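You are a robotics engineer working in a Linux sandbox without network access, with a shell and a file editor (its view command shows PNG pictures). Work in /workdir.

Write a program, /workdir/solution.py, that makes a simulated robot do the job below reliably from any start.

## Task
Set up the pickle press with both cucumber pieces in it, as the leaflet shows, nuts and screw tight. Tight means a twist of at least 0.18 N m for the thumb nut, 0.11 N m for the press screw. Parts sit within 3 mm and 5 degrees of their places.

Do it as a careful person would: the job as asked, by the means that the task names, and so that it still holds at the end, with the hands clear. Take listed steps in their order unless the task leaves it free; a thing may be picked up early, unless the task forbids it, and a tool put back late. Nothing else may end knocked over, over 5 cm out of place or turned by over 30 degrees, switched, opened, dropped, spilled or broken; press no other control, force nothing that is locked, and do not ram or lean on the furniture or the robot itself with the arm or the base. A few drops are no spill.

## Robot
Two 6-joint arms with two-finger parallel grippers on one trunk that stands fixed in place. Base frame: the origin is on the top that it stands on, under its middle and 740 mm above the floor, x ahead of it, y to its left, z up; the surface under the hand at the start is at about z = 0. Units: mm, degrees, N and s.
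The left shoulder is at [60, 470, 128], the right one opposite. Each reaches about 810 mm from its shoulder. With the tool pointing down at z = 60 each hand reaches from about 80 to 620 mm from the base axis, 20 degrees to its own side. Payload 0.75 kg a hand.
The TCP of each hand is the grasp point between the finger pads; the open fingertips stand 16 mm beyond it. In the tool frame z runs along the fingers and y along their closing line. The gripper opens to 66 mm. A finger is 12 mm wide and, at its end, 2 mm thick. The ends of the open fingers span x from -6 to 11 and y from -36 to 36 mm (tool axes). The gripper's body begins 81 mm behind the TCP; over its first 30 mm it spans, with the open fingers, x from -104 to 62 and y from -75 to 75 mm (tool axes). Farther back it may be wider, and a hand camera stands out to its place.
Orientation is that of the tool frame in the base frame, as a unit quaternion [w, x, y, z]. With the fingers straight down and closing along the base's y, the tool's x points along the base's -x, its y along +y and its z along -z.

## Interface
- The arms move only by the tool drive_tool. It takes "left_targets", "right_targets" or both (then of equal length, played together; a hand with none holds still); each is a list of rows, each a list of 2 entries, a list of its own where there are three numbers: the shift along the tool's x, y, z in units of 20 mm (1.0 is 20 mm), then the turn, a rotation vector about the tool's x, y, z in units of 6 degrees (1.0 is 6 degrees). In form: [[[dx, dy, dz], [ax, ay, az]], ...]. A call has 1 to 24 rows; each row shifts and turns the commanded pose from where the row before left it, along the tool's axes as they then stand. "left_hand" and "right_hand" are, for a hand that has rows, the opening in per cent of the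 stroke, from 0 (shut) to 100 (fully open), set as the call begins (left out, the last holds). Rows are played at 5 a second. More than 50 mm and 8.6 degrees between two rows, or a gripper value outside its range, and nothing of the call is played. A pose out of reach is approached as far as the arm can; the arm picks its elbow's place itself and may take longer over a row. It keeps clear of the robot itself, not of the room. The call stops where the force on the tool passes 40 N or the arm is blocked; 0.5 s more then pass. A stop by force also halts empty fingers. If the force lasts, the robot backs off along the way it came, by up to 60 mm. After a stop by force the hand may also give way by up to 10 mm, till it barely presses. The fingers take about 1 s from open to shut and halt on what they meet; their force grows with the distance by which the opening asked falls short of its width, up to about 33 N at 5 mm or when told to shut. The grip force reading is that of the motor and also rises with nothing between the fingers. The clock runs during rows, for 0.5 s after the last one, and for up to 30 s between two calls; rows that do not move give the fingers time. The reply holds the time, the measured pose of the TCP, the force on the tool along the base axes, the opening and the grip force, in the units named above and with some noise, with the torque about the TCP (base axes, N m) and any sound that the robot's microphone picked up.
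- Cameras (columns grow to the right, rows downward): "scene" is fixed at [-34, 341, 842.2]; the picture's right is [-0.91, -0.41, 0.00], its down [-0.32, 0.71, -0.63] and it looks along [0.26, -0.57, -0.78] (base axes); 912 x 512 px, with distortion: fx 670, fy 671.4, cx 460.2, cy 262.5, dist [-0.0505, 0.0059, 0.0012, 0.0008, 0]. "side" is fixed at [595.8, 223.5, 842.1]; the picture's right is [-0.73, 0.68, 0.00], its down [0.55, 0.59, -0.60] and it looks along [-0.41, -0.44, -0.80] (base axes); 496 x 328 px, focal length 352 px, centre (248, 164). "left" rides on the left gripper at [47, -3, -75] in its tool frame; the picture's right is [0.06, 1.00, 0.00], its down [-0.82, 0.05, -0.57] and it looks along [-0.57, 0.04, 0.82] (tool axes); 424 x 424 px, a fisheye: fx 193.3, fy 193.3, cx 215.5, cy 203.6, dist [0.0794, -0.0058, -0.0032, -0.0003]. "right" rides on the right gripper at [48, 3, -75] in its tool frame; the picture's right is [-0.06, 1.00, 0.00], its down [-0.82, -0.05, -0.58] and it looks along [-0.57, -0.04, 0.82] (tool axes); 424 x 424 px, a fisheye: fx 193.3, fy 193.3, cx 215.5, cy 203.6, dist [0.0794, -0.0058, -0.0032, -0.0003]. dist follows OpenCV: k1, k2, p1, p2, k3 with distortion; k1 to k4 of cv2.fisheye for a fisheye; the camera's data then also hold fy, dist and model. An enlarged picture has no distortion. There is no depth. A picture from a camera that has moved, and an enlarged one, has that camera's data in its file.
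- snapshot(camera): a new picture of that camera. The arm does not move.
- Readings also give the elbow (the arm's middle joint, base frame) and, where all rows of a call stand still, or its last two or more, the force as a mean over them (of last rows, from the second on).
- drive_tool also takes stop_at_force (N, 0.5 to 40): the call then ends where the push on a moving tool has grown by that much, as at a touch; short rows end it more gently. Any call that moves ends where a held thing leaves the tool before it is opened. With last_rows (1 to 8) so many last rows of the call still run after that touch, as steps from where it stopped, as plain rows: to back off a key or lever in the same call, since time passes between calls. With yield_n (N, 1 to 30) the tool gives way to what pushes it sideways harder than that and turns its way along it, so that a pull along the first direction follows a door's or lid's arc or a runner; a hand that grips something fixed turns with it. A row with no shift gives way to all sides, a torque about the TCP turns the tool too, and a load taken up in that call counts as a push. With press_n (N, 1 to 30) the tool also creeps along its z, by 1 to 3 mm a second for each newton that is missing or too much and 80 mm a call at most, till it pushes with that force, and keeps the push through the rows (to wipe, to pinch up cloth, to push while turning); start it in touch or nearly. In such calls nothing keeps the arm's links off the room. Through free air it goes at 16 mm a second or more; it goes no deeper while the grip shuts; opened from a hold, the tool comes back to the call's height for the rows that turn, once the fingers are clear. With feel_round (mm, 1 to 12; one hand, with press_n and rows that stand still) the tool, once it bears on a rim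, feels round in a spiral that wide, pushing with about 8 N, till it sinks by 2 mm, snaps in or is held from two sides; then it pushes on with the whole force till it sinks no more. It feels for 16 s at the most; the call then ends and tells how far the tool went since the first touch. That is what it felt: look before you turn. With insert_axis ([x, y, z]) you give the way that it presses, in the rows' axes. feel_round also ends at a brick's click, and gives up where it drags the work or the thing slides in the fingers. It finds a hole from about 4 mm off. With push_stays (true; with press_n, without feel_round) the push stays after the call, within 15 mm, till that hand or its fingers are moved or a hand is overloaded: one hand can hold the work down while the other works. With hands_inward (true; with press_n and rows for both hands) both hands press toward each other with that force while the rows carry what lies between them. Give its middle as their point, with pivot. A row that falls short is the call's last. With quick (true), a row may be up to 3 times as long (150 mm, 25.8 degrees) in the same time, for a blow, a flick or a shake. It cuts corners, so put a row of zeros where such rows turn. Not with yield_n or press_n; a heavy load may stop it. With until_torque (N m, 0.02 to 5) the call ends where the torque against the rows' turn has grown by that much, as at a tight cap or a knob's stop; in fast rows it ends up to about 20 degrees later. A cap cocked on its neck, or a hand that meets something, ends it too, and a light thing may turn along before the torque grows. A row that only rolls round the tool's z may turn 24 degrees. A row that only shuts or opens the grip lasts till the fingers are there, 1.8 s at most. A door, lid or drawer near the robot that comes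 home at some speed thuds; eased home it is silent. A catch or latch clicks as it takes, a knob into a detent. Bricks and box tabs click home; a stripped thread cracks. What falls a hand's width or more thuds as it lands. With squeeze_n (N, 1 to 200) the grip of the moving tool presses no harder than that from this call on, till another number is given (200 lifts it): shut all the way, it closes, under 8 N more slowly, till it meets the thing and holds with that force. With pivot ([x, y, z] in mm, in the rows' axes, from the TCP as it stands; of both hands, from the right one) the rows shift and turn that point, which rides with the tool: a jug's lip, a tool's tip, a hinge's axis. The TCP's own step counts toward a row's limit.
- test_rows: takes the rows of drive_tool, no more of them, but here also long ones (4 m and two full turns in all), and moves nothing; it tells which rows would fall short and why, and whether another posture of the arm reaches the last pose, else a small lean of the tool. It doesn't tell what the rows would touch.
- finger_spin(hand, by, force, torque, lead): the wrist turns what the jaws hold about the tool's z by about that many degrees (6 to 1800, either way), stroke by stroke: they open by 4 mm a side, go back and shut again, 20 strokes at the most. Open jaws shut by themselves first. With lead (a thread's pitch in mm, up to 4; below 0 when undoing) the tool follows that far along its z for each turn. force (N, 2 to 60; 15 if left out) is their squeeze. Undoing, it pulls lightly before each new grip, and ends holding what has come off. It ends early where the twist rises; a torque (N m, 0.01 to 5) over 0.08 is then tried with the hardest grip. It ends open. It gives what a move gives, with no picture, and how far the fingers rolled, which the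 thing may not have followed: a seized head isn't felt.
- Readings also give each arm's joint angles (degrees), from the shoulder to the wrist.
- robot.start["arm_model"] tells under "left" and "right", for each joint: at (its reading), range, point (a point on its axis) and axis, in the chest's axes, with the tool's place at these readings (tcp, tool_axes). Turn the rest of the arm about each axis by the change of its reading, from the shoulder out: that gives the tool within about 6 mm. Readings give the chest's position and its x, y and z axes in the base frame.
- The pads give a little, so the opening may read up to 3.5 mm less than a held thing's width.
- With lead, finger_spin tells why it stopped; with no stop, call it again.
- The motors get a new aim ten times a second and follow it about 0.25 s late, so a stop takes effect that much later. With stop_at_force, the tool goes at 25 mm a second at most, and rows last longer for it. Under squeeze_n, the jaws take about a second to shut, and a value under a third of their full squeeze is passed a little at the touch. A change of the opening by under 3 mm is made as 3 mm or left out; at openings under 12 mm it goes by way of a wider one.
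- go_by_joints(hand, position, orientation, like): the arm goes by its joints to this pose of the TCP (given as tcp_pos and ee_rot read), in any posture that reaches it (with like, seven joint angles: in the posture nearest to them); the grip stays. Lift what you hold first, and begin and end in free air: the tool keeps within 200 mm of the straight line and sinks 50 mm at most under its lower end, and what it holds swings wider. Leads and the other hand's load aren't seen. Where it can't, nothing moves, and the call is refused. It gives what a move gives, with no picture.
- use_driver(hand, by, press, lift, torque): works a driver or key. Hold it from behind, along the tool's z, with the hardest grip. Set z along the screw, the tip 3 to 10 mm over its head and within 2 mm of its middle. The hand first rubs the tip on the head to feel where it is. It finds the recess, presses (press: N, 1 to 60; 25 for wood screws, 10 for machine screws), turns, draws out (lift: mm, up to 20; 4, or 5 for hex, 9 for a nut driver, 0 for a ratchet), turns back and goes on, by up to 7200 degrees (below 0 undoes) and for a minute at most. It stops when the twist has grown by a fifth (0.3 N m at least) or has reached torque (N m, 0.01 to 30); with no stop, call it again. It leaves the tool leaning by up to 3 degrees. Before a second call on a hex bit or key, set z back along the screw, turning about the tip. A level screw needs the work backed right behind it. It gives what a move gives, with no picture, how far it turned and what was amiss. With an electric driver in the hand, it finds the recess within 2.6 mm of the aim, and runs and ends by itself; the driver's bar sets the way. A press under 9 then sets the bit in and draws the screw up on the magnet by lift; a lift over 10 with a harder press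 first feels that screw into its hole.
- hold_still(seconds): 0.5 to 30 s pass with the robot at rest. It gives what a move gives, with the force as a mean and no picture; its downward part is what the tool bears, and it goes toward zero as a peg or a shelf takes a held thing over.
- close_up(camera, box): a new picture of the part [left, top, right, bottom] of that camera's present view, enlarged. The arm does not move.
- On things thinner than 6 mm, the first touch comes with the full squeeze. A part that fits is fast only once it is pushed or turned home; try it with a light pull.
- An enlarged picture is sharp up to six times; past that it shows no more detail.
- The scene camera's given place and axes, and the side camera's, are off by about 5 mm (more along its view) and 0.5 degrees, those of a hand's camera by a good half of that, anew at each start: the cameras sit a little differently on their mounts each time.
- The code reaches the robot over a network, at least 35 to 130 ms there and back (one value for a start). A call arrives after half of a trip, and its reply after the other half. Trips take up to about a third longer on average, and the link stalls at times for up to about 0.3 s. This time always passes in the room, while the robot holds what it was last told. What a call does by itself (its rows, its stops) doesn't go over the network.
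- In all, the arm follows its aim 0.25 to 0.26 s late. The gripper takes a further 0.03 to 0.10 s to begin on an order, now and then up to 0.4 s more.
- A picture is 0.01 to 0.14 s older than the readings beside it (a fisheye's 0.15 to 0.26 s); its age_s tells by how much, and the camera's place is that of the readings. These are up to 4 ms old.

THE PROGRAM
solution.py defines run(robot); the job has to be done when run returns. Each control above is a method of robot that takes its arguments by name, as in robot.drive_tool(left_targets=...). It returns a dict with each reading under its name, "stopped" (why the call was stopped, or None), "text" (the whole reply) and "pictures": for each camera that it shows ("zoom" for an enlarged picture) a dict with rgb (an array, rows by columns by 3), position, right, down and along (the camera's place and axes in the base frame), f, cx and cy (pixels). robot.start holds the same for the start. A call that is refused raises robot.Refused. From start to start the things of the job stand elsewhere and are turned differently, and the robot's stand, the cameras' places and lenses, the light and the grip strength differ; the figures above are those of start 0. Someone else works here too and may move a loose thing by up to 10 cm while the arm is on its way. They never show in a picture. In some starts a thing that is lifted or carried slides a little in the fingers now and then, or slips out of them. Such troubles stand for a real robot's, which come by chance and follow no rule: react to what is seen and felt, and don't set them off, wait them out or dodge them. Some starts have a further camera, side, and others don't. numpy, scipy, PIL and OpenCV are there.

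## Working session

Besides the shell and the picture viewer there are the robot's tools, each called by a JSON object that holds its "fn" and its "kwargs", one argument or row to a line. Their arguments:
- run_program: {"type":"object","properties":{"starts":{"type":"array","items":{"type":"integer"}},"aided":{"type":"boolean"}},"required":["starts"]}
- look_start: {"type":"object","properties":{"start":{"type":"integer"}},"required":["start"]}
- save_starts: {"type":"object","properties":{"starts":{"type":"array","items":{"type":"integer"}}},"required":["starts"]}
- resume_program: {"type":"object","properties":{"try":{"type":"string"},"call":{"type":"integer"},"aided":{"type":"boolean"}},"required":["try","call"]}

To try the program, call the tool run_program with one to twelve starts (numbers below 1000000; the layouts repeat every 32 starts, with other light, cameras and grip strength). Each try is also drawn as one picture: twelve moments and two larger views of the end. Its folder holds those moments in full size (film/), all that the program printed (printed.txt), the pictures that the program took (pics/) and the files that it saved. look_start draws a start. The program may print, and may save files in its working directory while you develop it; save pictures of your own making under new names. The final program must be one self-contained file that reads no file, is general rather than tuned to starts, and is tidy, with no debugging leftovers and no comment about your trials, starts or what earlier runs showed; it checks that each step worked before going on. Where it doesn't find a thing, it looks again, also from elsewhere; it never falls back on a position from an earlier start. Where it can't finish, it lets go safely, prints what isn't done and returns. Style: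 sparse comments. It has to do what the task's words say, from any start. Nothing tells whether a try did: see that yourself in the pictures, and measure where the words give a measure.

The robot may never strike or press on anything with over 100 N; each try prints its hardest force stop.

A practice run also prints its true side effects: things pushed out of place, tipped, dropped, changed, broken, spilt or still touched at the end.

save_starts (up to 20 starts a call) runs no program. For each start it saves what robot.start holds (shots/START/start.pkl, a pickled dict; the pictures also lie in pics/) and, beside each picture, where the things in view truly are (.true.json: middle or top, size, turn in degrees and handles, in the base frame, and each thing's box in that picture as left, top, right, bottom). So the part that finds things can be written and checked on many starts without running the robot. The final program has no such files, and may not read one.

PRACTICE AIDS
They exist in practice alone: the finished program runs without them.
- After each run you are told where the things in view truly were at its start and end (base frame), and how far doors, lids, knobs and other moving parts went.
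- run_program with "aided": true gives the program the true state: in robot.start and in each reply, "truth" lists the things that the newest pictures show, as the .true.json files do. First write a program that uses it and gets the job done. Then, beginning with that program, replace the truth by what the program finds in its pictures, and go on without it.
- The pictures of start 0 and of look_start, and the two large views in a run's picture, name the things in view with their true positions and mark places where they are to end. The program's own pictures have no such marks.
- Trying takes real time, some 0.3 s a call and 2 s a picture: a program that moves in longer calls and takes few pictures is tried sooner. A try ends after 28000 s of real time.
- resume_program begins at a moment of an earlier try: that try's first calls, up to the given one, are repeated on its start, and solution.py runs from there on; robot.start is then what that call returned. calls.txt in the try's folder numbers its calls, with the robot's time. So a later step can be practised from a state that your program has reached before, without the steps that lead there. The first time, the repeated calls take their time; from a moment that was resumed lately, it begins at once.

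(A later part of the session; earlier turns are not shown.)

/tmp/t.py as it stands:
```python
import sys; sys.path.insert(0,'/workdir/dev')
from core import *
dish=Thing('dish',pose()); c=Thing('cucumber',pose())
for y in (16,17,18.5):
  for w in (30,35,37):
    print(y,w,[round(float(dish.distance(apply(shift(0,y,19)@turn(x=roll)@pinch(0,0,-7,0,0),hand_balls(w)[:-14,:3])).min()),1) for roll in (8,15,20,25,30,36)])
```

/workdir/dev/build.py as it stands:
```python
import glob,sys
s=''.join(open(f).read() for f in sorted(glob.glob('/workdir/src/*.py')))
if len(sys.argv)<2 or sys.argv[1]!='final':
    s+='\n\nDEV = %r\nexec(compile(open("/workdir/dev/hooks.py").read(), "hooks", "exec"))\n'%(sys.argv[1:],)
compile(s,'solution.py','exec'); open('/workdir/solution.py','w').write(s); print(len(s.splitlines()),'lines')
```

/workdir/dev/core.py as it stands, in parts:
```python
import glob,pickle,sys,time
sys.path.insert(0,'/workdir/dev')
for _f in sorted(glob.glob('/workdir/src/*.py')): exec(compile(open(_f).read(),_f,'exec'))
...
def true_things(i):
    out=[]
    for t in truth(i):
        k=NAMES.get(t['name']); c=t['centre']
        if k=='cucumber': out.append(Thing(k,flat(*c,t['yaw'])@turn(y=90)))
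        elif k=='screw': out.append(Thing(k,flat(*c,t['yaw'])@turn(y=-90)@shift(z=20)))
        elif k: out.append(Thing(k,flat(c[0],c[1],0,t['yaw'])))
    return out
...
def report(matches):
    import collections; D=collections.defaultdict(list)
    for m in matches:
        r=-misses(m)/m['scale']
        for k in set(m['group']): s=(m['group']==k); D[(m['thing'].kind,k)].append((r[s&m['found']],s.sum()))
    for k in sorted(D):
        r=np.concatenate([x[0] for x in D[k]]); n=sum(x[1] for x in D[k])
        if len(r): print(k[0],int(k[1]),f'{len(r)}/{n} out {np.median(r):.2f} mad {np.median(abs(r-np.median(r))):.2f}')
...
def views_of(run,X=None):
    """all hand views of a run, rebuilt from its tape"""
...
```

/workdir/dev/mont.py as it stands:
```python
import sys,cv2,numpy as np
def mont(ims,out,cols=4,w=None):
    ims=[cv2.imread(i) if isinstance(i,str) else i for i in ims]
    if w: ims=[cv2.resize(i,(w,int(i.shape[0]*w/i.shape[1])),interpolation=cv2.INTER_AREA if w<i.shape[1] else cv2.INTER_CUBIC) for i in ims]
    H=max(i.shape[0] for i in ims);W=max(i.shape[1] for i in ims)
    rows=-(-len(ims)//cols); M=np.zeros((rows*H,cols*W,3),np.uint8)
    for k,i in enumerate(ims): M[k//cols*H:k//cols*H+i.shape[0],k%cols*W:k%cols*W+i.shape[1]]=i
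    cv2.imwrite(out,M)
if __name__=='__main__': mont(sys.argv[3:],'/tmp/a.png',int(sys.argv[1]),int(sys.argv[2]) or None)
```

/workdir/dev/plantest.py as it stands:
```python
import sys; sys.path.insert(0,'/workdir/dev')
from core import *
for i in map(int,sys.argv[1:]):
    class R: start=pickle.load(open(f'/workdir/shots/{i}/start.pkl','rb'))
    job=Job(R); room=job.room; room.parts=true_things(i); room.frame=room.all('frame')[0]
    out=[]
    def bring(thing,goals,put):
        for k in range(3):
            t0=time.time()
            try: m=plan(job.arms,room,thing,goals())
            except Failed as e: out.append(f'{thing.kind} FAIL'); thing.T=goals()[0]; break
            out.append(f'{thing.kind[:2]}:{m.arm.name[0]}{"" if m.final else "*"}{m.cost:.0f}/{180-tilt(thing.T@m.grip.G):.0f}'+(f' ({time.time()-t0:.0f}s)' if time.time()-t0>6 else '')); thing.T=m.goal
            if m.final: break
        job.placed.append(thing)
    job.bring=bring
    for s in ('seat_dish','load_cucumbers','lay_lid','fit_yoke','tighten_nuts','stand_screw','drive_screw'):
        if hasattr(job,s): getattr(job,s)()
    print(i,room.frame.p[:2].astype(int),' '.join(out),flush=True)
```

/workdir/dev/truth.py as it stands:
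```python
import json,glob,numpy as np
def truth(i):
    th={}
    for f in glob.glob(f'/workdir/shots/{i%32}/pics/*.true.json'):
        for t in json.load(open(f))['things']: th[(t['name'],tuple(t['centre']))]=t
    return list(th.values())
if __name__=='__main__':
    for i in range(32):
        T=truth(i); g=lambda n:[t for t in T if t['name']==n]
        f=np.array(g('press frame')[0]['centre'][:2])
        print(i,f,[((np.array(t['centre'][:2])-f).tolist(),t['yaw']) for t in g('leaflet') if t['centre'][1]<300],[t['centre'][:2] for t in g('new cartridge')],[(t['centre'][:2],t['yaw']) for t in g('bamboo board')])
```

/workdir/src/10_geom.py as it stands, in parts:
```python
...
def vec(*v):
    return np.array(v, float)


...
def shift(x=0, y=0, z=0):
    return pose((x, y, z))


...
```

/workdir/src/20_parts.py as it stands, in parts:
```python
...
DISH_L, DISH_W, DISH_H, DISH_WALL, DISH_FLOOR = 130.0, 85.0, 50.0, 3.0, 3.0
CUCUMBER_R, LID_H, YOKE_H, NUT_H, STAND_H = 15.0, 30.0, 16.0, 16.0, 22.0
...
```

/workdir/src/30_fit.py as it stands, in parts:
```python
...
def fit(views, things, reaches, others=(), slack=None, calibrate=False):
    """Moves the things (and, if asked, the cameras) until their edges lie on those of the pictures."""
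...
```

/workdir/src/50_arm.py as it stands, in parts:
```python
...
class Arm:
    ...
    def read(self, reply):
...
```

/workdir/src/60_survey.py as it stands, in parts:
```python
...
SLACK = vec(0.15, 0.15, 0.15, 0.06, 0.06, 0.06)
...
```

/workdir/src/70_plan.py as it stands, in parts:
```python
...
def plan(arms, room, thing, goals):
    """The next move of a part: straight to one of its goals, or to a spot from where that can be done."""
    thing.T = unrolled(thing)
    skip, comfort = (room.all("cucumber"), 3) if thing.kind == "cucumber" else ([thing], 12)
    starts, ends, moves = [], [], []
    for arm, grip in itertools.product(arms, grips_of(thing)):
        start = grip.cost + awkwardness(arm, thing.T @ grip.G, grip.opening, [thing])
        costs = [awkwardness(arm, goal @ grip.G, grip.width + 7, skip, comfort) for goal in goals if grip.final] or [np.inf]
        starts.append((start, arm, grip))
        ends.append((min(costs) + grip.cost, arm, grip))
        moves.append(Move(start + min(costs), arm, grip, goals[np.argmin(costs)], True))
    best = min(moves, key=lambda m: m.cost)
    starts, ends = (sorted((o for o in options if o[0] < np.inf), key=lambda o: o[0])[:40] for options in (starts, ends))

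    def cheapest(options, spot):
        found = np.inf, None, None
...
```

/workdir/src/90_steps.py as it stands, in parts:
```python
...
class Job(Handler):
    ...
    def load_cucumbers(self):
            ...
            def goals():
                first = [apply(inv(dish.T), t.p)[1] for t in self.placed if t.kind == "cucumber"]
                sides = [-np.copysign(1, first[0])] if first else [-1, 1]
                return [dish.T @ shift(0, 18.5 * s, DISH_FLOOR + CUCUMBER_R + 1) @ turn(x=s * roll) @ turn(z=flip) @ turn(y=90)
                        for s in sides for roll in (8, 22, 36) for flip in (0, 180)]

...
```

```bash
cd /workdir && sed -i 's/shift(0,y,19)/shift(0,y,22)/' /tmp/t.py && python3 /tmp/t.py; python3 - <<'E'
p='/workdir/src/90_steps.py'; s=open(p).read()
s=s.replace("shift(0, 18.5 * s, DISH_FLOOR + CUCUMBER_R + 1)","shift(0, 17.5 * s, DISH_FLOOR + CUCUMBER_R + 4)").replace("for roll in (8, 22, 36)","for roll in (10, 25, 40)")
open(p,'w').write(s)
E
python3 dev/build.py fit_yoke; timeout 300 python3 dev/plantest.py 0 1 2 3 9 11
```

```text
16 30 [-1.0, 2.4, 5.0, 2.6, 0.6, 2.4]
16 35 [-1.3, 0.9, 2.6, 1.6, 1.9, 0.4]
16 37 [-0.7, -0.1, 1.7, 1.7, 1.0, -0.4]
17 30 [-1.0, 1.5, 4.0, 2.6, -0.4, 1.9]
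17 35 [-0.7, -0.1, 1.6, 1.6, 1.7, 1.4]
17 37 [-1.0, -1.1, 0.7, 1.0, 1.2, 0.6]
18.5 30 [-1.3, 0.8, 2.5, 2.6, -1.1, 0.4]
18.5 35 [-1.5, -1.4, 0.1, 0.4, 0.2, 1.1]
18.5 37 [-0.5, -1.4, -0.8, -0.5, -0.3, 0.3]
1422 lines
0 [ 395 -170] di:r5/16 cucumber FAIL cucumber FAIL li:r3/0 yo:r1/0
1 [295 -70] di:l1/0 cucumber FAIL cucumber FAIL li:r2/0 yo:r1/0
2 [345 -70] di:l3/0 cucumber FAIL cucumber FAIL li:r8/0 yo:r1/0
3 [345 -70] di:l7/16 cucumber FAIL cucumber FAIL li:r2/0 yo:r1/0
9 [ 345 -170] di:r1/0 cucumber FAIL cucumber FAIL li:r3/0 yo:l13/28
11 [ 395 -170] di:r7/16 cucumber FAIL cucumber FAIL li:r3/0 yo:r1/0
```

```bash
cd /workdir && sed -i 's/shift(0, 17.5 \* s,/shift(0, 17 * s,/; s/for roll in (10, 25, 40)/for roll in (10, 24, 38)/' src/90_steps.py && sed -i 's/grip.width + 7, skip/grip.width + 4, skip/' src/70_plan.py && python3 dev/build.py fit_yoke; timeout 300 python3 dev/plantest.py 0 1 2 3 9 11
```

```text
1422 lines
0 [ 395 -170] di:r5/16 cu:r2/0 cu:r8/0 li:r3/0 yo:r1/0
1 [295 -70] di:l1/0 cu:l2/0 cu:l32/22 li:r2/0 yo:r1/0
2 [345 -70] di:l3/0 cu:l2/0 cu:l23/22 li:r8/0 yo:r1/0
3 [345 -70] di:l7/16 cu:l2/0 cu:r17/15 li:r2/0 yo:r1/0
9 [ 345 -170] di:r1/0 cu:r2/0 cu:r8/0 li:r3/0 yo:l13/28
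11 [ 395 -170] di:r7/16 cu:l*23/0 cu:r8/15 cu:r2/0 li:r3/0 yo:r1/0
```

{"fn": "run_program", "kwargs": {
  "starts": [32,35]
}}

```text
start 32: the program ran to its end; ended at 356 s after 261 calls; force stops 0; side effects: none; picture: runs/011_start32/film.png
truly, at the start (base frame, mm): enamel dish middle [412.0, 57.0, 25.0], turned 92.0 degrees; cucumber piece middle [198.0, -188.0, 15.0], turned -81.0 degrees; cucumber piece middle [219.0, -11.0, 21.0], turned -105.0 degrees; drop lid middle [370.0, -448.0, 15.0], turned 161.0 degrees; yoke bar middle [269.0, -195.0, 8.0], turned -83.0 degrees; thumb nut middle [164.0, -303.0, 8.0], turned -12.0 degrees; thumb nut middle [147.0, -366.0, 8.0], turned 79.0 degrees; press screw middle [388.0, -335.0, 21.0], turned -5.0 degrees; lock knob middle [355.0, 420.0, 159.0], turned -90.0 degrees; filter housing middle [355.0, 420.0, 87.0], turned 90.0 degrees; stained cartridge middle [355.0, 420.0, 70.0], turned 90.0 degrees; leaflet middle [614.0, 450.0, 133.0], turned -90.0 degrees; screw stand middle [300.0, -348.0, 11.0], turned -90.0 degrees; steel tray middle [335.0, 610.0, 14.0], turned -90.0 degrees; new cartridge middle [335.0, 250.0, 38.0], turned 90.0 degrees; press frame middle [395.0, -170.0, 62.0], turned -90.0 degrees
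truly, at the end (base frame, mm): enamel dish middle [394.0, -171.0, 47.0], turned 91.0 degrees; cucumber piece middle [198.0, -188.0, 15.0], turned -81.0 degrees; cucumber piece middle [219.0, -11.0, 21.0], turned -105.0 degrees; drop lid middle [370.0, -448.0, 15.0], turned 161.0 degrees; yoke bar middle [269.0, -195.0, 8.0], turned -83.0 degrees; thumb nut middle [164.0, -303.0, 8.0], turned -12.0 degrees; thumb nut middle [147.0, -366.0, 8.0], turned 79.0 degrees; press screw middle [388.0, -335.0, 21.0], turned -5.0 degrees; press frame middle [394.0, -171.0, 62.0], turned -90.0 degrees; lock knob middle [355.0, 420.0, 159.0], turned -90.0 degrees; sealing collar middle [355.0, 420.0, 116.0], turned -90.0 degrees; filter housing middle [355.0, 420.0, 87.0], turned 90.0 degrees; leaflet middle [582.0, -160.0, 133.0], turned -92.0 degrees; screw stand middle [300.0, -348.0, 11.0], turned -90.0 degrees; stained cartridge middle [355.0, 420.0, 70.0], turned 90.0 degrees; bamboo board middle [189.0, -3.0, 5.0], turned -105.0 degrees

start 35: the program ran to its end; ended at 367 s after 266 calls; force stops 0; side effects: none; picture: runs/011_start35/film.png
truly, at the start (base frame, mm): enamel dish middle [447.0, 219.0, 25.0], turned 10.0 degrees; cucumber piece middle [245.0, 263.0, 15.0], turned -2.0 degrees; cucumber piece middle [350.0, 110.0, 15.0], turned 171.0 degrees; drop lid middle [298.0, -360.0, 15.0], turned 17.0 degrees; yoke bar middle [235.0, -72.0, 8.0], turned -89.0 degrees; thumb nut middle [133.0, -34.0, 8.0], turned 127.0 degrees; thumb nut middle [104.0, -342.0, 8.0], turned 60.0 degrees; press screw middle [128.0, -222.0, 21.0], turned 118.0 degrees; bamboo board middle [225.0, 145.0, 5.0], turned -90.0 degrees; press frame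 middle [345.0, -70.0, 62.0], turned -90.0 degrees; screw stand middle [250.0, -248.0, 11.0], turned -90.0 degrees; leaflet middle [552.0, -112.0, 133.0], turned -90.0 degrees; new cartridge middle [285.0, 350.0, 38.0], turned 90.0 degrees
truly, at the end (base frame, mm): enamel dish middle [345.0, -69.0, 47.0], turned -91.0 degrees; cucumber piece middle [245.0, 263.0, 15.0], turned -2.0 degrees; cucumber piece middle [350.0, 110.0, 15.0], turned 171.0 degrees; drop lid middle [298.0, -360.0, 15.0], turned 17.0 degrees; yoke bar middle [235.0, -72.0, 8.0], turned -89.0 degrees; thumb nut middle [133.0, -34.0, 8.0], turned 127.0 degrees; thumb nut middle [104.0, -342.0, 8.0], turned 60.0 degrees; press screw middle [128.0, -222.0, 21.0], turned 118.0 degrees; press frame middle [345.0, -70.0, 62.0], turned -90.0 degrees; lock knob middle [305.0, 520.0, 159.0], turned -90.0 degrees; sealing collar middle [305.0, 520.0, 116.0], turned -90.0 degrees; screw stand middle [250.0, -248.0, 11.0], turned -90.0 degrees; filter housing middle [305.0, 520.0, 87.0], turned 90.0 degrees; leaflet middle [552.0, -112.0, 133.0], turned -90.0 degrees; stained cartridge middle [305.0, 520.0, 70.0], turned 90.0 degrees; new cartridge middle [285.0, 350.0, 38.0], turned 90.0 degrees
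```

```bash
cd /workdir; head -48 runs/011_start32/log.txt | cut -c1-220; tail -5 runs/011_start32/log.txt | cut -c1-200;  grep -E "check|lower|>" runs/011_start35/log.txt | head -12| cut -c1-200
```

```text
[  84.4] right [-0.31  0.12  0.24  0.12  0.31 -3.7   0.05  0.59  1.24  1.25 -4.62  0.46 -0.06 -0.1 ]
[  84.4] left [-1.18  0.33 -0.02  2.35 -1.09  1.98 -0.1  -0.15  0.96 -0.17 -2.95 -0.14  0.2   0.05]
[  84.4] frame [ 393.61 -171.29    1.05] h89.7 t0.3 s0.91/3417 0.0
[  84.4] cucumber [ 196.09 -187.56   14.24] h98.8 t89.3 s0.84/840 0.85
[  84.4] cucumber [218.58 -10.6   19.85] h74.2 t90.0 s0.90/751 0.73
[  84.4] board [188.43  -2.05  -0.42] h74.4 t0.0 s0.92/306 0.85
[  84.4] screw [ 365.56 -334.86   21.05] h173.1 t90.3 s0.73/170 0.85
[  84.4] yoke [ 266.54 -196.24   -1.  ] h96.6 t0.1 s0.92/2599 0.9
[  84.4] lid [ 367.25 -449.57   -1.04] h160.9 t0.2 s0.77/767 0.92
[  84.4] stand [ 297.42 -349.07   -0.38] h-0.2 t0.0 s0.94/600 0.84
[  84.4] nut [ 161.22 -303.46   -0.08] h-20.5 t0.0 s0.82/158 0.86
[  84.4] nut [ 144.26 -366.38   -0.  ] h15.6 t0.0 s0.75/136 0.91
[  84.4] dish [410.93  55.8   -0.32] h92.0 t0.2 s0.86/1092 0.62
[  84.4] cartridge [335.74 250.09  -0.11] h-13.6 t0.0 s0.80/75 0.68
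[ 102.4] == checkpoint survey call 49
[ 102.4] PLAN dish [410.93  55.8   -0.32] right final=True cost 5.0 lean 16 G [-3.31 41.   42.98] goal [ 393.7  -171.27   19.05]
[ 108.7]   refit #52 True dish [411.31  55.28   0.29] h92.1 t0.4 s0.98/165
[ 110.3]   settle right [-0.9  -0.06 -0.96 -0.21 -0.43  0.26] -> [-0.9  -0.06 -0.96 -0.21 -0.43  0.26] 0 True
[ 115.5]   settle right [-1.07 -0.83 -1.97 -0.1   0.84 -0.58] -> [-0.04  1.19  2.59  0.81  0.18  0.05] 3 False
[ 117.0]   picked #58 w 2.5 off [-1.43 -0.03  0.34  0.1  -0.97  0.32]
[ 124.0]   inspect #62 w 2.5 off [-2.22  0.68 -0.05  0.08 -0.74 -0.59]
[ 124.0]   refit #62 True frame [ 393.75 -171.27    1.73] h89.6 t0.3 s0.86/37
[ 133.7]   settle right [ 1.16 -1.34 -0.82  0.14 -0.15 -0.09] -> [-0.32 -0.94 -1.02 -0.39  0.51  0.26] 6 False
[ 135.7]   lower #70 [ 1.41  1.41  7.56  0.85 -0.65 -0.11] F [-5.2 -7.5 14.3]
[ 140.2]   refit #75 True frame [ 393.78 -171.1     1.36] h89.5 t0.2 s0.70/115
[ 140.2]   refit #75 True dish [ 393.43 -173.59   25.21] h88.9 t1.4 s0.93/163
[ 140.2]   check #75 [-0.36 -2.42  5.85 -1.05 -1.14 -0.6 ]
[ 140.2] PLAN dish [ 393.43 -173.59   25.21] right final=True cost 0.9 lean 1 G [-0. 41. 42.] goal [ 393.79 -171.16   19.36]
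[ 143.5]   refit #78 True dish [ 393.98 -171.83   24.74] h89.7 t1.4 s0.79/133
[ 145.2]   settle right [-0.85 -0.11 -0.99  0.15  0.15  0.26] -> [-0.85 -0.11 -0.99  0.15  0.15  0.26] 0 True
[ 149.3]   settle right [ 1.   -0.81  1.39 -0.27 -0.4  -0.21] -> [-0.29  0.39 -0.4  -0.26 -0.06  0.28] 2 True
[ 150.7]   picked #83 w 2.5 off [ 0.24  0.04  1.31 -0.05  0.38 -0.04]
[ 154.0]   inspect #87 w 2.5 off [-1.22  0.19  1.64  0.8  -1.13 -0.56]
[ 154.0]   refit #87 True frame [ 393.75 -170.84    1.85] h89.6 t0.1 s0.93/40
[ 159.6]   settle right [-0.77  0.45 -1.09 -0.21  0.16  0.66] -> [ 0.34  0.45  0.06  0.35 -0.48  0.32] 3 True
[ 161.2]   lower #92 [ 0.76 -0.16  5.11  0.11 -0.26  0.31] F [-5.3 -5.9 19.6]
[ 165.8]   refit #97 True frame [ 393.58 -170.6     1.51] h89.7 t0.1 s0.95/157
[ 165.8]   refit #97 True dish [ 393.87 -170.11   23.21] h90.1 t0.5 s0.80/141
[ 165.8]   check #97 [0.34 0.5  3.7  0.2  0.58 0.4 ]
[ 165.8] PLAN dish [ 393.87 -170.11   23.21] right final=True cost 0.9 lean 0 G [-0. 41. 42.] goal [ 393.54 -170.61   19.51]
[ 168.7]   refit #100 True dish [ 393.85 -170.31   23.11] h90.2 t0.5 s0.85/145
[ 170.3]   settle right [ 0.26  0.61 -0.01 -0.07 -0.31  0.33] -> [ 0.26  0.61 -0.01 -0.07 -0.31  0.33] 0 True
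[ 171.9]   settle right [-0.35 -0.04 -0.29 -0.01  0.32 -0.22] -> [-0.35 -0.04 -0.29 -0.01  0.32 -0.22] 0 True
[ 173.4]   picked #103 w 2.5 off [-0.69  0.08 -1.81 -0.11 -0.27  0.22]
[ 176.8]   inspect #107 w 2.5 off [-1.83  0.15 -1.84  0.79 -0.8  -0.56]
[ 176.8]   refit #107 True frame [ 393.5  -170.59    1.71] h89.8 t0.1 s0.93/39
[ 186.1]   settle right [-0.47  0.13 -2.04 -0.34  0.2   0.29] -> [-0.36  0.12  0.53 -0.33 -0.32 -0.14] 6 True
[ 188.2]   lower #115 [ 0.98  0.5   2.92  0.57 -0.03  0.15] F [-2.4 -1.1 18. ]
  File "solution.py", line 1333, in bring
    raise Failed(f"the {thing.kind} could not be put in its place")
<run_path>.Failed: the dish could not be put in its place

[ 355.7] wall 400
[ 102.1] == checkpoint survey call 49
[ 109.6]   settle left [-0.29 -1.03 -1.75 -0.04 -0.07 -0.07] -> [-0.2  -0.7   0.96  0.25 -0.1   0.21] 1 True
[ 114.8]   settle left [ 1.33  0.45  0.5  -0.04 -0.28  0.07] -> [-0.11  0.87  0.98  0.3  -0.03  0.15] 3 True
[ 134.6]   settle left [-1.3  -1.33  4.16 -0.45 -0.37 -0.22] -> [ 0.17 -0.31  2.41  0.65 -0.32  0.22] 6 False
[ 136.8]   lower #72 [ 0.16  0.34  7.23 -0.63  0.08 -0.23] F [-1.1  4.2  7.2]
[ 141.5]   check #77 [ 0.87  1.27  3.81  0.02 -0.3   0.49]
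[ 154.1]   settle right [ 0.33  0.58  2.3   0.04 -0.33 -0.01] -> [ 0.33  0.58  2.3   0.04 -0.33 -0.01] 0 True
[ 155.7]   settle right [ 0.12  0.34  0.42  0.05 -0.04  0.32] -> [ 0.12  0.34  0.42  0.05 -0.04  0.32] 0 True
[ 164.7]   settle right [-0.66 -2.54 -1.87 -0.83  0.22  0.2 ] -> [ 0.57  0.41  0.42  0.28 -0.23 -0.28] 2 True
[ 166.3]   lower #92 [ 0.19  0.92  3.5   0.22 -0.12 -0.04] F [ 0.1 -1.  14.8]
[ 170.8]   check #97 [-0.21  0.06  3.61 -0.22  0.25 -0.19]
[ 175.6]   settle right [-0.93  0.55  1.15  0.17  0.04  0.  ] -> [-0.93  0.55  1.15  0.17  0.04  0.  ] 0 True
```

View /workdir/runs/011_start32/film.png

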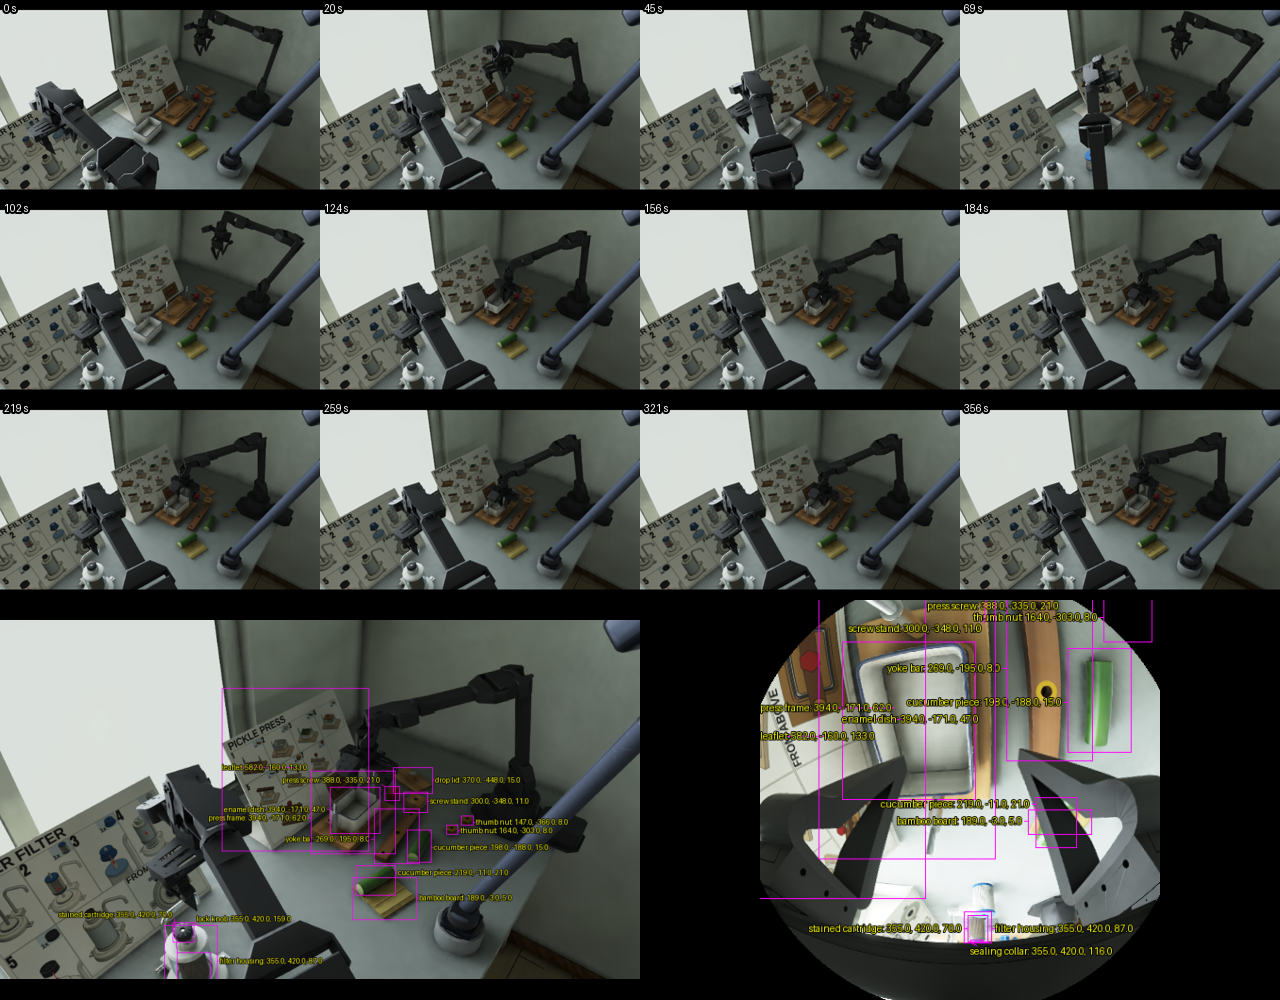

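```bash
cd /workdir && cat > /tmp/t.py <<'E'
import sys; sys.path.insert(0,'/workdir/dev')
import core
from core import *
arms,V=views_of('011_start32'); V=[v for v in V if v.n<49 and not v.zoom]
for a in arms.values(): a.rig.mean[8:11]=a.rig.x[8:11]; a.rig.sigma[8:11]=.4
for top in (18,20,22,24):
    core.BASE_TOP=top
    th=[t for t in true_things(0) if t.kind in('frame','lid','yoke','stand','dish')]
    for t in th: t.sigma=vec(30,30,5,.15,.15,20) if t.kind=='frame' else t.sigma
    ms=fit(V,th,(6,3,2,1.5),th,SLACK,True); print(top,[(t.kind,round(float(t.p[2]),2),round(t.support,3)) for t in th])
    if top==22: report(ms)
E
python3 /tmp/t.py; cat > /tmp/t2.py <<'E'
import numpy as np,sys
np.set_printoptions(precision=2,suppress=True,linewidth=200)
L=open(sys.argv[1]+'/friction.txt').readlines()
for l in L[int(sys.argv[2]):int(sys.argv[3])]:
    w=l.split(); v=np.array(w[3:],float); q0,des,aim,q,way=v[:30].reshape(5,6)
    print(w[0][0],w[1],' '.join(f'{d:6.2f}>{m:6.2f}({g:5.2f})|' for d,m,g in zip(des-q0,q-q0,aim-q)))
E
python3 /tmp/t2.py runs/011_start32 22 62
```

```text
18 [('dish', 0.16, 0.862), ('lid', -0.41, 0.747), ('yoke', -0.28, 0.916), ('stand', 0.12, 0.94), ('frame', 2.07, 0.908)]
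20 [('dish', 0.15, 0.867), ('lid', -0.44, 0.746), ('yoke', -0.2, 0.916), ('stand', 0.14, 0.94), ('frame', -0.06, 0.885)]
22 [('dish', 0.18, 0.863), ('lid', -0.43, 0.745), ('yoke', -0.21, 0.916), ('stand', 0.16, 0.94), ('frame', -2.06, 0.787)]
dish 0 1153/1252 out 0.37 mad 0.40
frame 0 2640/2814 out -0.16 mad 0.28
frame 1 267/288 out -0.01 mad 0.58
frame 2 207/225 out 0.19 mad 0.92
frame 3 216/247 out -0.48 mad 0.36
frame 4 186/202 out 0.62 mad 0.51
lid 0 711/829 out -0.57 mad 0.54
lid 1 141/187 out 0.14 mad 0.28
stand 0 443/470 out -0.08 mad 0.22
stand 1 165/165 out -0.36 mad 0.24
yoke 0 1665/1775 out -0.26 mad 0.27
yoke 1 239/240 out -0.51 mad 0.26
yoke 2 351/365 out 0.06 mad 0.29
yoke 3 239/239 out -0.65 mad 0.42
yoke 4 195/201 out -0.57 mad 0.31
24 [('dish', 0.19, 0.865), ('lid', -0.45, 0.745), ('yoke', -0.19, 0.916), ('stand', 0.16, 0.94), ('frame', -4.17, 0.754)]
l 1  44.34> 44.57( 0.02)|  16.70> 17.09( 0.04)| -15.77>-15.69(-0.85)|  -0.20> -0.38(-0.12)|  -0.22> -0.26(-0.37)|  44.76> 44.80( 0.11)|
l 1  -6.74> -6.84(-0.29)| -15.38>-15.58(-1.56)|  10.97> 10.60( 0.42)|   0.18>  0.41( 0.14)|   3.98>  4.64(-0.22)| -63.91>-64.19(-0.31)|
r 1  36.80> 36.71(-0.07)|  63.45> 64.14(-0.46)| -47.16>-47.18( 0.20)|  10.29> 10.31( 0.60)| -29.21>-29.68(-0.24)| -57.80>-58.22(-0.50)|
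r 1   0.31>  0.10( 0.14)|   0.93>  1.09(-0.62)|   0.69>  0.25( 0.65)|   0.20>  0.65( 0.15)|  -1.94> -1.59(-0.59)|   0.11>  0.16( 0.15)|
r 1   0.72>  0.85( 0.02)|   2.93>  2.77(-0.46)|   0.14>  0.07(-0.19)|  -0.38> -0.93( 0.20)|  -3.18> -3.45(-0.32)|  -0.06> -0.48(-0.07)|
r 1   0.00> -0.02( 0.03)|   0.17>  0.46(-0.76)|   0.00> -0.07(-0.12)|   0.14>  0.41( 0.13)|   0.31>  1.17(-0.38)|   0.74>  0.87( 0.08)|
r 1   0.00>  0.02( 0.02)|   0.00>  0.02(-0.78)|  -0.52> -0.12(-0.59)|  -0.26> -0.30(-0.03)|  -0.28> -0.98( 0.00)|  -0.13>  0.02(-0.35)|
r 1   0.00>  0.01( 0.01)|   0.00>  0.03(-0.80)|  -0.45> -0.06(-0.98)|   0.00> -0.28( 0.25)|   0.74>  0.56( 0.50)|  -0.10> -0.07(-0.39)|
r 0   0.00> -0.03( 0.02)|  -0.50> -0.01(-3.04)|  -1.38> -1.69(-0.66)|  -0.11> -0.21( 0.07)|   1.85>  2.41(-0.06)|   0.33>  0.41(-0.04)|
r 1 -16.61>-16.90(-0.10)| -38.25>-38.82(-0.19)|  57.39> 57.53(-0.29)|   4.92>  5.01( 0.09)| -16.06>-15.82(-0.23)| -19.38>-19.76(-0.01)|
r 1   0.12>  0.39( 0.04)|   1.88>  1.91(-0.22)|   1.22>  0.96(-0.03)|   0.61>  0.49( 0.21)|  -2.92> -2.55(-0.61)|   0.23>  0.55( 0.09)|
r 1   0.00>  0.07(-0.03)|   0.00>  0.13(-0.35)|   0.12>  0.29(-0.19)|  -0.55> -0.57( 0.03)|  -0.29> -0.77(-0.12)|   0.38>  0.69(-0.21)|
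r 1   0.00>  0.01(-0.04)|  -0.24> -0.10(-2.16)|   0.00>  0.16(-0.35)|  -0.10> -0.06(-0.01)|   0.23>  0.21( 0.40)|  -0.14>  0.03(-0.65)|
r 1   0.00>  0.03(-0.06)|  -0.23> -0.02(-2.36)|   0.00> -0.05(-0.30)|   0.00> -0.08( 0.07)|  -0.21>  0.08(-0.41)|  -0.19> -0.17(-0.67)|
r 1   0.00>  0.00(-0.06)|  -0.18> -0.09(-2.46)|   0.00>  0.01(-0.31)|   0.00>  0.02( 0.05)|  -0.23> -0.17(-0.46)|   0.00> -0.42(-0.24)|
r 1  -0.37> -0.26(-0.23)|   0.00> -0.24(-2.22)|   0.00>  0.03(-0.33)|   0.90>  0.67( 0.42)|   0.00> -0.40(-0.06)|  -0.50> -0.90(-0.27)|
r 1   0.00>  0.01(-0.24)|   0.00> -0.02(-2.20)|   0.27>  0.12(-0.05)|   0.00>  0.17( 0.25)|   0.00> -0.01(-0.05)|   0.68>  0.68( 0.19)|
r 0  -0.12> -0.22(-0.13)|   1.53>  0.27( 0.73)|   0.78>  0.58( 0.15)|   0.45>  0.68( 0.20)|  -1.51> -1.08(-0.90)|  -0.98> -0.99(-0.26)|
r 0  -1.60> -1.60(-0.22)|  -5.52> -5.81(-2.17)|  -2.55> -2.50(-0.94)|  -1.24> -1.34( 0.09)|   8.14>  8.18( 0.30)|   0.88>  1.20(-0.13)|
r 1   0.00> -0.10(-0.12)|  -1.32> -1.84(-1.94)|  -2.34> -2.19(-1.04)|  -0.52> -0.56( 0.03)|   3.55>  3.45( 0.44)|   1.03>  0.95( 0.27)|
r 1   8.77>  8.72( 0.09)|   9.04>  9.07(-0.03)| -10.23>-10.14(-0.29)| -15.29>-15.19(-0.07)|  10.98> 10.59( 0.02)|  14.57> 14.60( 0.24)|
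r 1   0.08>  0.11( 0.06)|   1.31>  1.37(-0.09)|   1.57>  1.28(-0.00)|  -0.18> -0.40( 0.16)|  -2.56> -2.32(-0.22)|  -0.73> -0.36(-0.57)|
r 1  -0.14> -0.20(-0.16)|   2.34>  2.48(-0.23)|   3.43>  3.51(-0.08)|   0.16>  0.70( 0.06)|  -5.76> -5.91(-0.07)|  -0.31> -0.80(-0.08)|
r 1   0.00> -0.10(-0.05)|  -0.18>  0.00(-2.35)|   0.00> -0.01(-0.07)|  -0.42> -0.92( 0.12)|   0.00>  0.03(-0.10)|   0.39>  1.07( 0.06)|
r 1   0.00> -0.02(-0.04)|  -0.19> -0.27(-2.27)|   0.00>  0.04(-0.11)|   0.72>  0.62( 0.41)|   0.00> -0.01(-0.09)|  -0.88> -0.57(-0.53)|
r 0   0.00> -0.03(-0.07)|  -0.94> -0.67(-2.54)|  -1.09> -1.02(-0.99)|   0.02>  0.07( 0.37)|   2.02>  2.48( 0.27)|  -0.05> -0.14(-0.44)|
r 1  -0.80> -0.61(-0.34)|  -0.82> -0.55(-2.54)|  -1.01> -0.87(-0.22)|   1.71>  1.62( 0.50)|   1.01>  1.26(-0.32)|  -1.20> -1.37(-0.36)|
r 1  -0.01> -0.14(-0.20)|   1.87>  1.67(-0.22)|  -0.58> -0.50(-1.00)|  -0.43> -0.39( 0.16)|  -0.25> -0.40(-0.17)|   0.98>  1.48(-0.28)|
r 1   0.00> -0.21( 0.01)|   0.15>  0.34(-0.41)|   0.00> -0.26(-0.74)|   0.25>  0.78(-0.04)|   0.00> -0.05(-0.13)|  -0.75> -1.18(-0.13)|
r 1   0.34>  0.28(-0.01)|   0.00>  0.04(-0.45)|   0.00> -0.11(-0.63)|  -0.82> -0.94(-0.12)|   0.41>  1.11( 0.18)|   0.67>  0.36( 0.46)|
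r 1   0.00>  0.00(-0.01)|   0.00>  0.09(-0.54)|   0.00> -0.10(-0.53)|   0.24>  0.23( 0.08)|  -0.53> -0.21(-0.50)|   0.21>  0.53( 0.14)|
r 0   0.06>  0.02( 0.03)|   0.77> -0.02( 0.37)|   1.53>  1.06( 0.25)|  -0.12> -0.25( 0.00)|  -2.87> -1.88(-1.48)|  -0.21> -0.51(-0.14)|
r 0   0.02> -0.02(-0.03)|  -3.31> -4.07(-1.98)|  -5.26> -5.14(-1.12)|   0.01> -0.10( 0.05)|   8.53>  8.49( 0.23)|  -0.01> -0.01(-0.16)|
r 1   0.00> -0.02(-0.01)|  -0.97> -1.83(-1.87)|  -2.55> -2.27(-1.28)|   0.00>  0.05( 0.00)|   3.51>  3.21( 0.48)|  -0.02>  0.05(-0.21)|
r 1  -0.25> -0.40(-0.19)|   1.63>  2.05( 0.04)|   3.14>  2.81(-0.17)|   0.71>  0.56( 0.22)|  -3.84> -3.97(-0.07)|  -1.22> -1.42(-0.25)|
r 1   0.17>  0.01( 0.15)|   0.76>  0.76( 0.04)|   2.62>  2.63(-0.18)|   0.11>  0.40(-0.06)|  -3.30> -3.13(-0.23)|   0.03>  0.10( 0.27)|
r 1   0.19>  0.27( 0.07)|   2.22>  2.10( 0.16)|   2.91>  3.03(-0.29)|  -0.27> -0.51(-0.16)|  -5.28> -5.51( 0.00)|  -0.08> -0.12(-0.21)|
r 0   0.00>  0.08( 0.01)|  -0.95> -0.24(-2.46)|  -1.07> -1.35(-1.12)|  -0.00> -0.12( 0.02)|   2.01>  2.32( 0.24)|   0.01> -0.14(-0.07)|
r 1   0.27>  0.45(-0.12)|  -1.63> -0.82(-2.56)|  -0.19> -0.55( 0.07)|  -0.44> -0.63( 0.04)|   0.79>  1.26(-0.47)|   1.29>  1.54( 0.05)|
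r 1  -0.40> -0.51(-0.35)|   0.91>  0.56(-0.30)|   0.71>  0.81(-0.03)|   0.50>  0.61( 0.27)|  -1.52> -1.65(-0.33)|   0.08>  0.22(-0.09)|
```

```bash
cd /workdir && ls && wc -l src/*.py dev/*.py
```

```text
dev
pics
runs
shots
solution.py
src
start0
  261 src/10_geom.py
  193 src/20_parts.py
  130 src/30_fit.py
  112 src/40_find.py
  241 src/50_arm.py
  106 src/60_survey.py
  119 src/70_plan.py
  171 src/80_handle.py
   85 src/90_steps.py
   84 dev/ba0.py
    5 dev/build.py
   68 dev/core.py
   65 dev/hooks.py
   45 dev/lib0.py
    9 dev/mont.py
   18 dev/plantest.py
   16 dev/trial.py
   11 dev/truth.py
   56 dev/vis0.py
 1795 total
```

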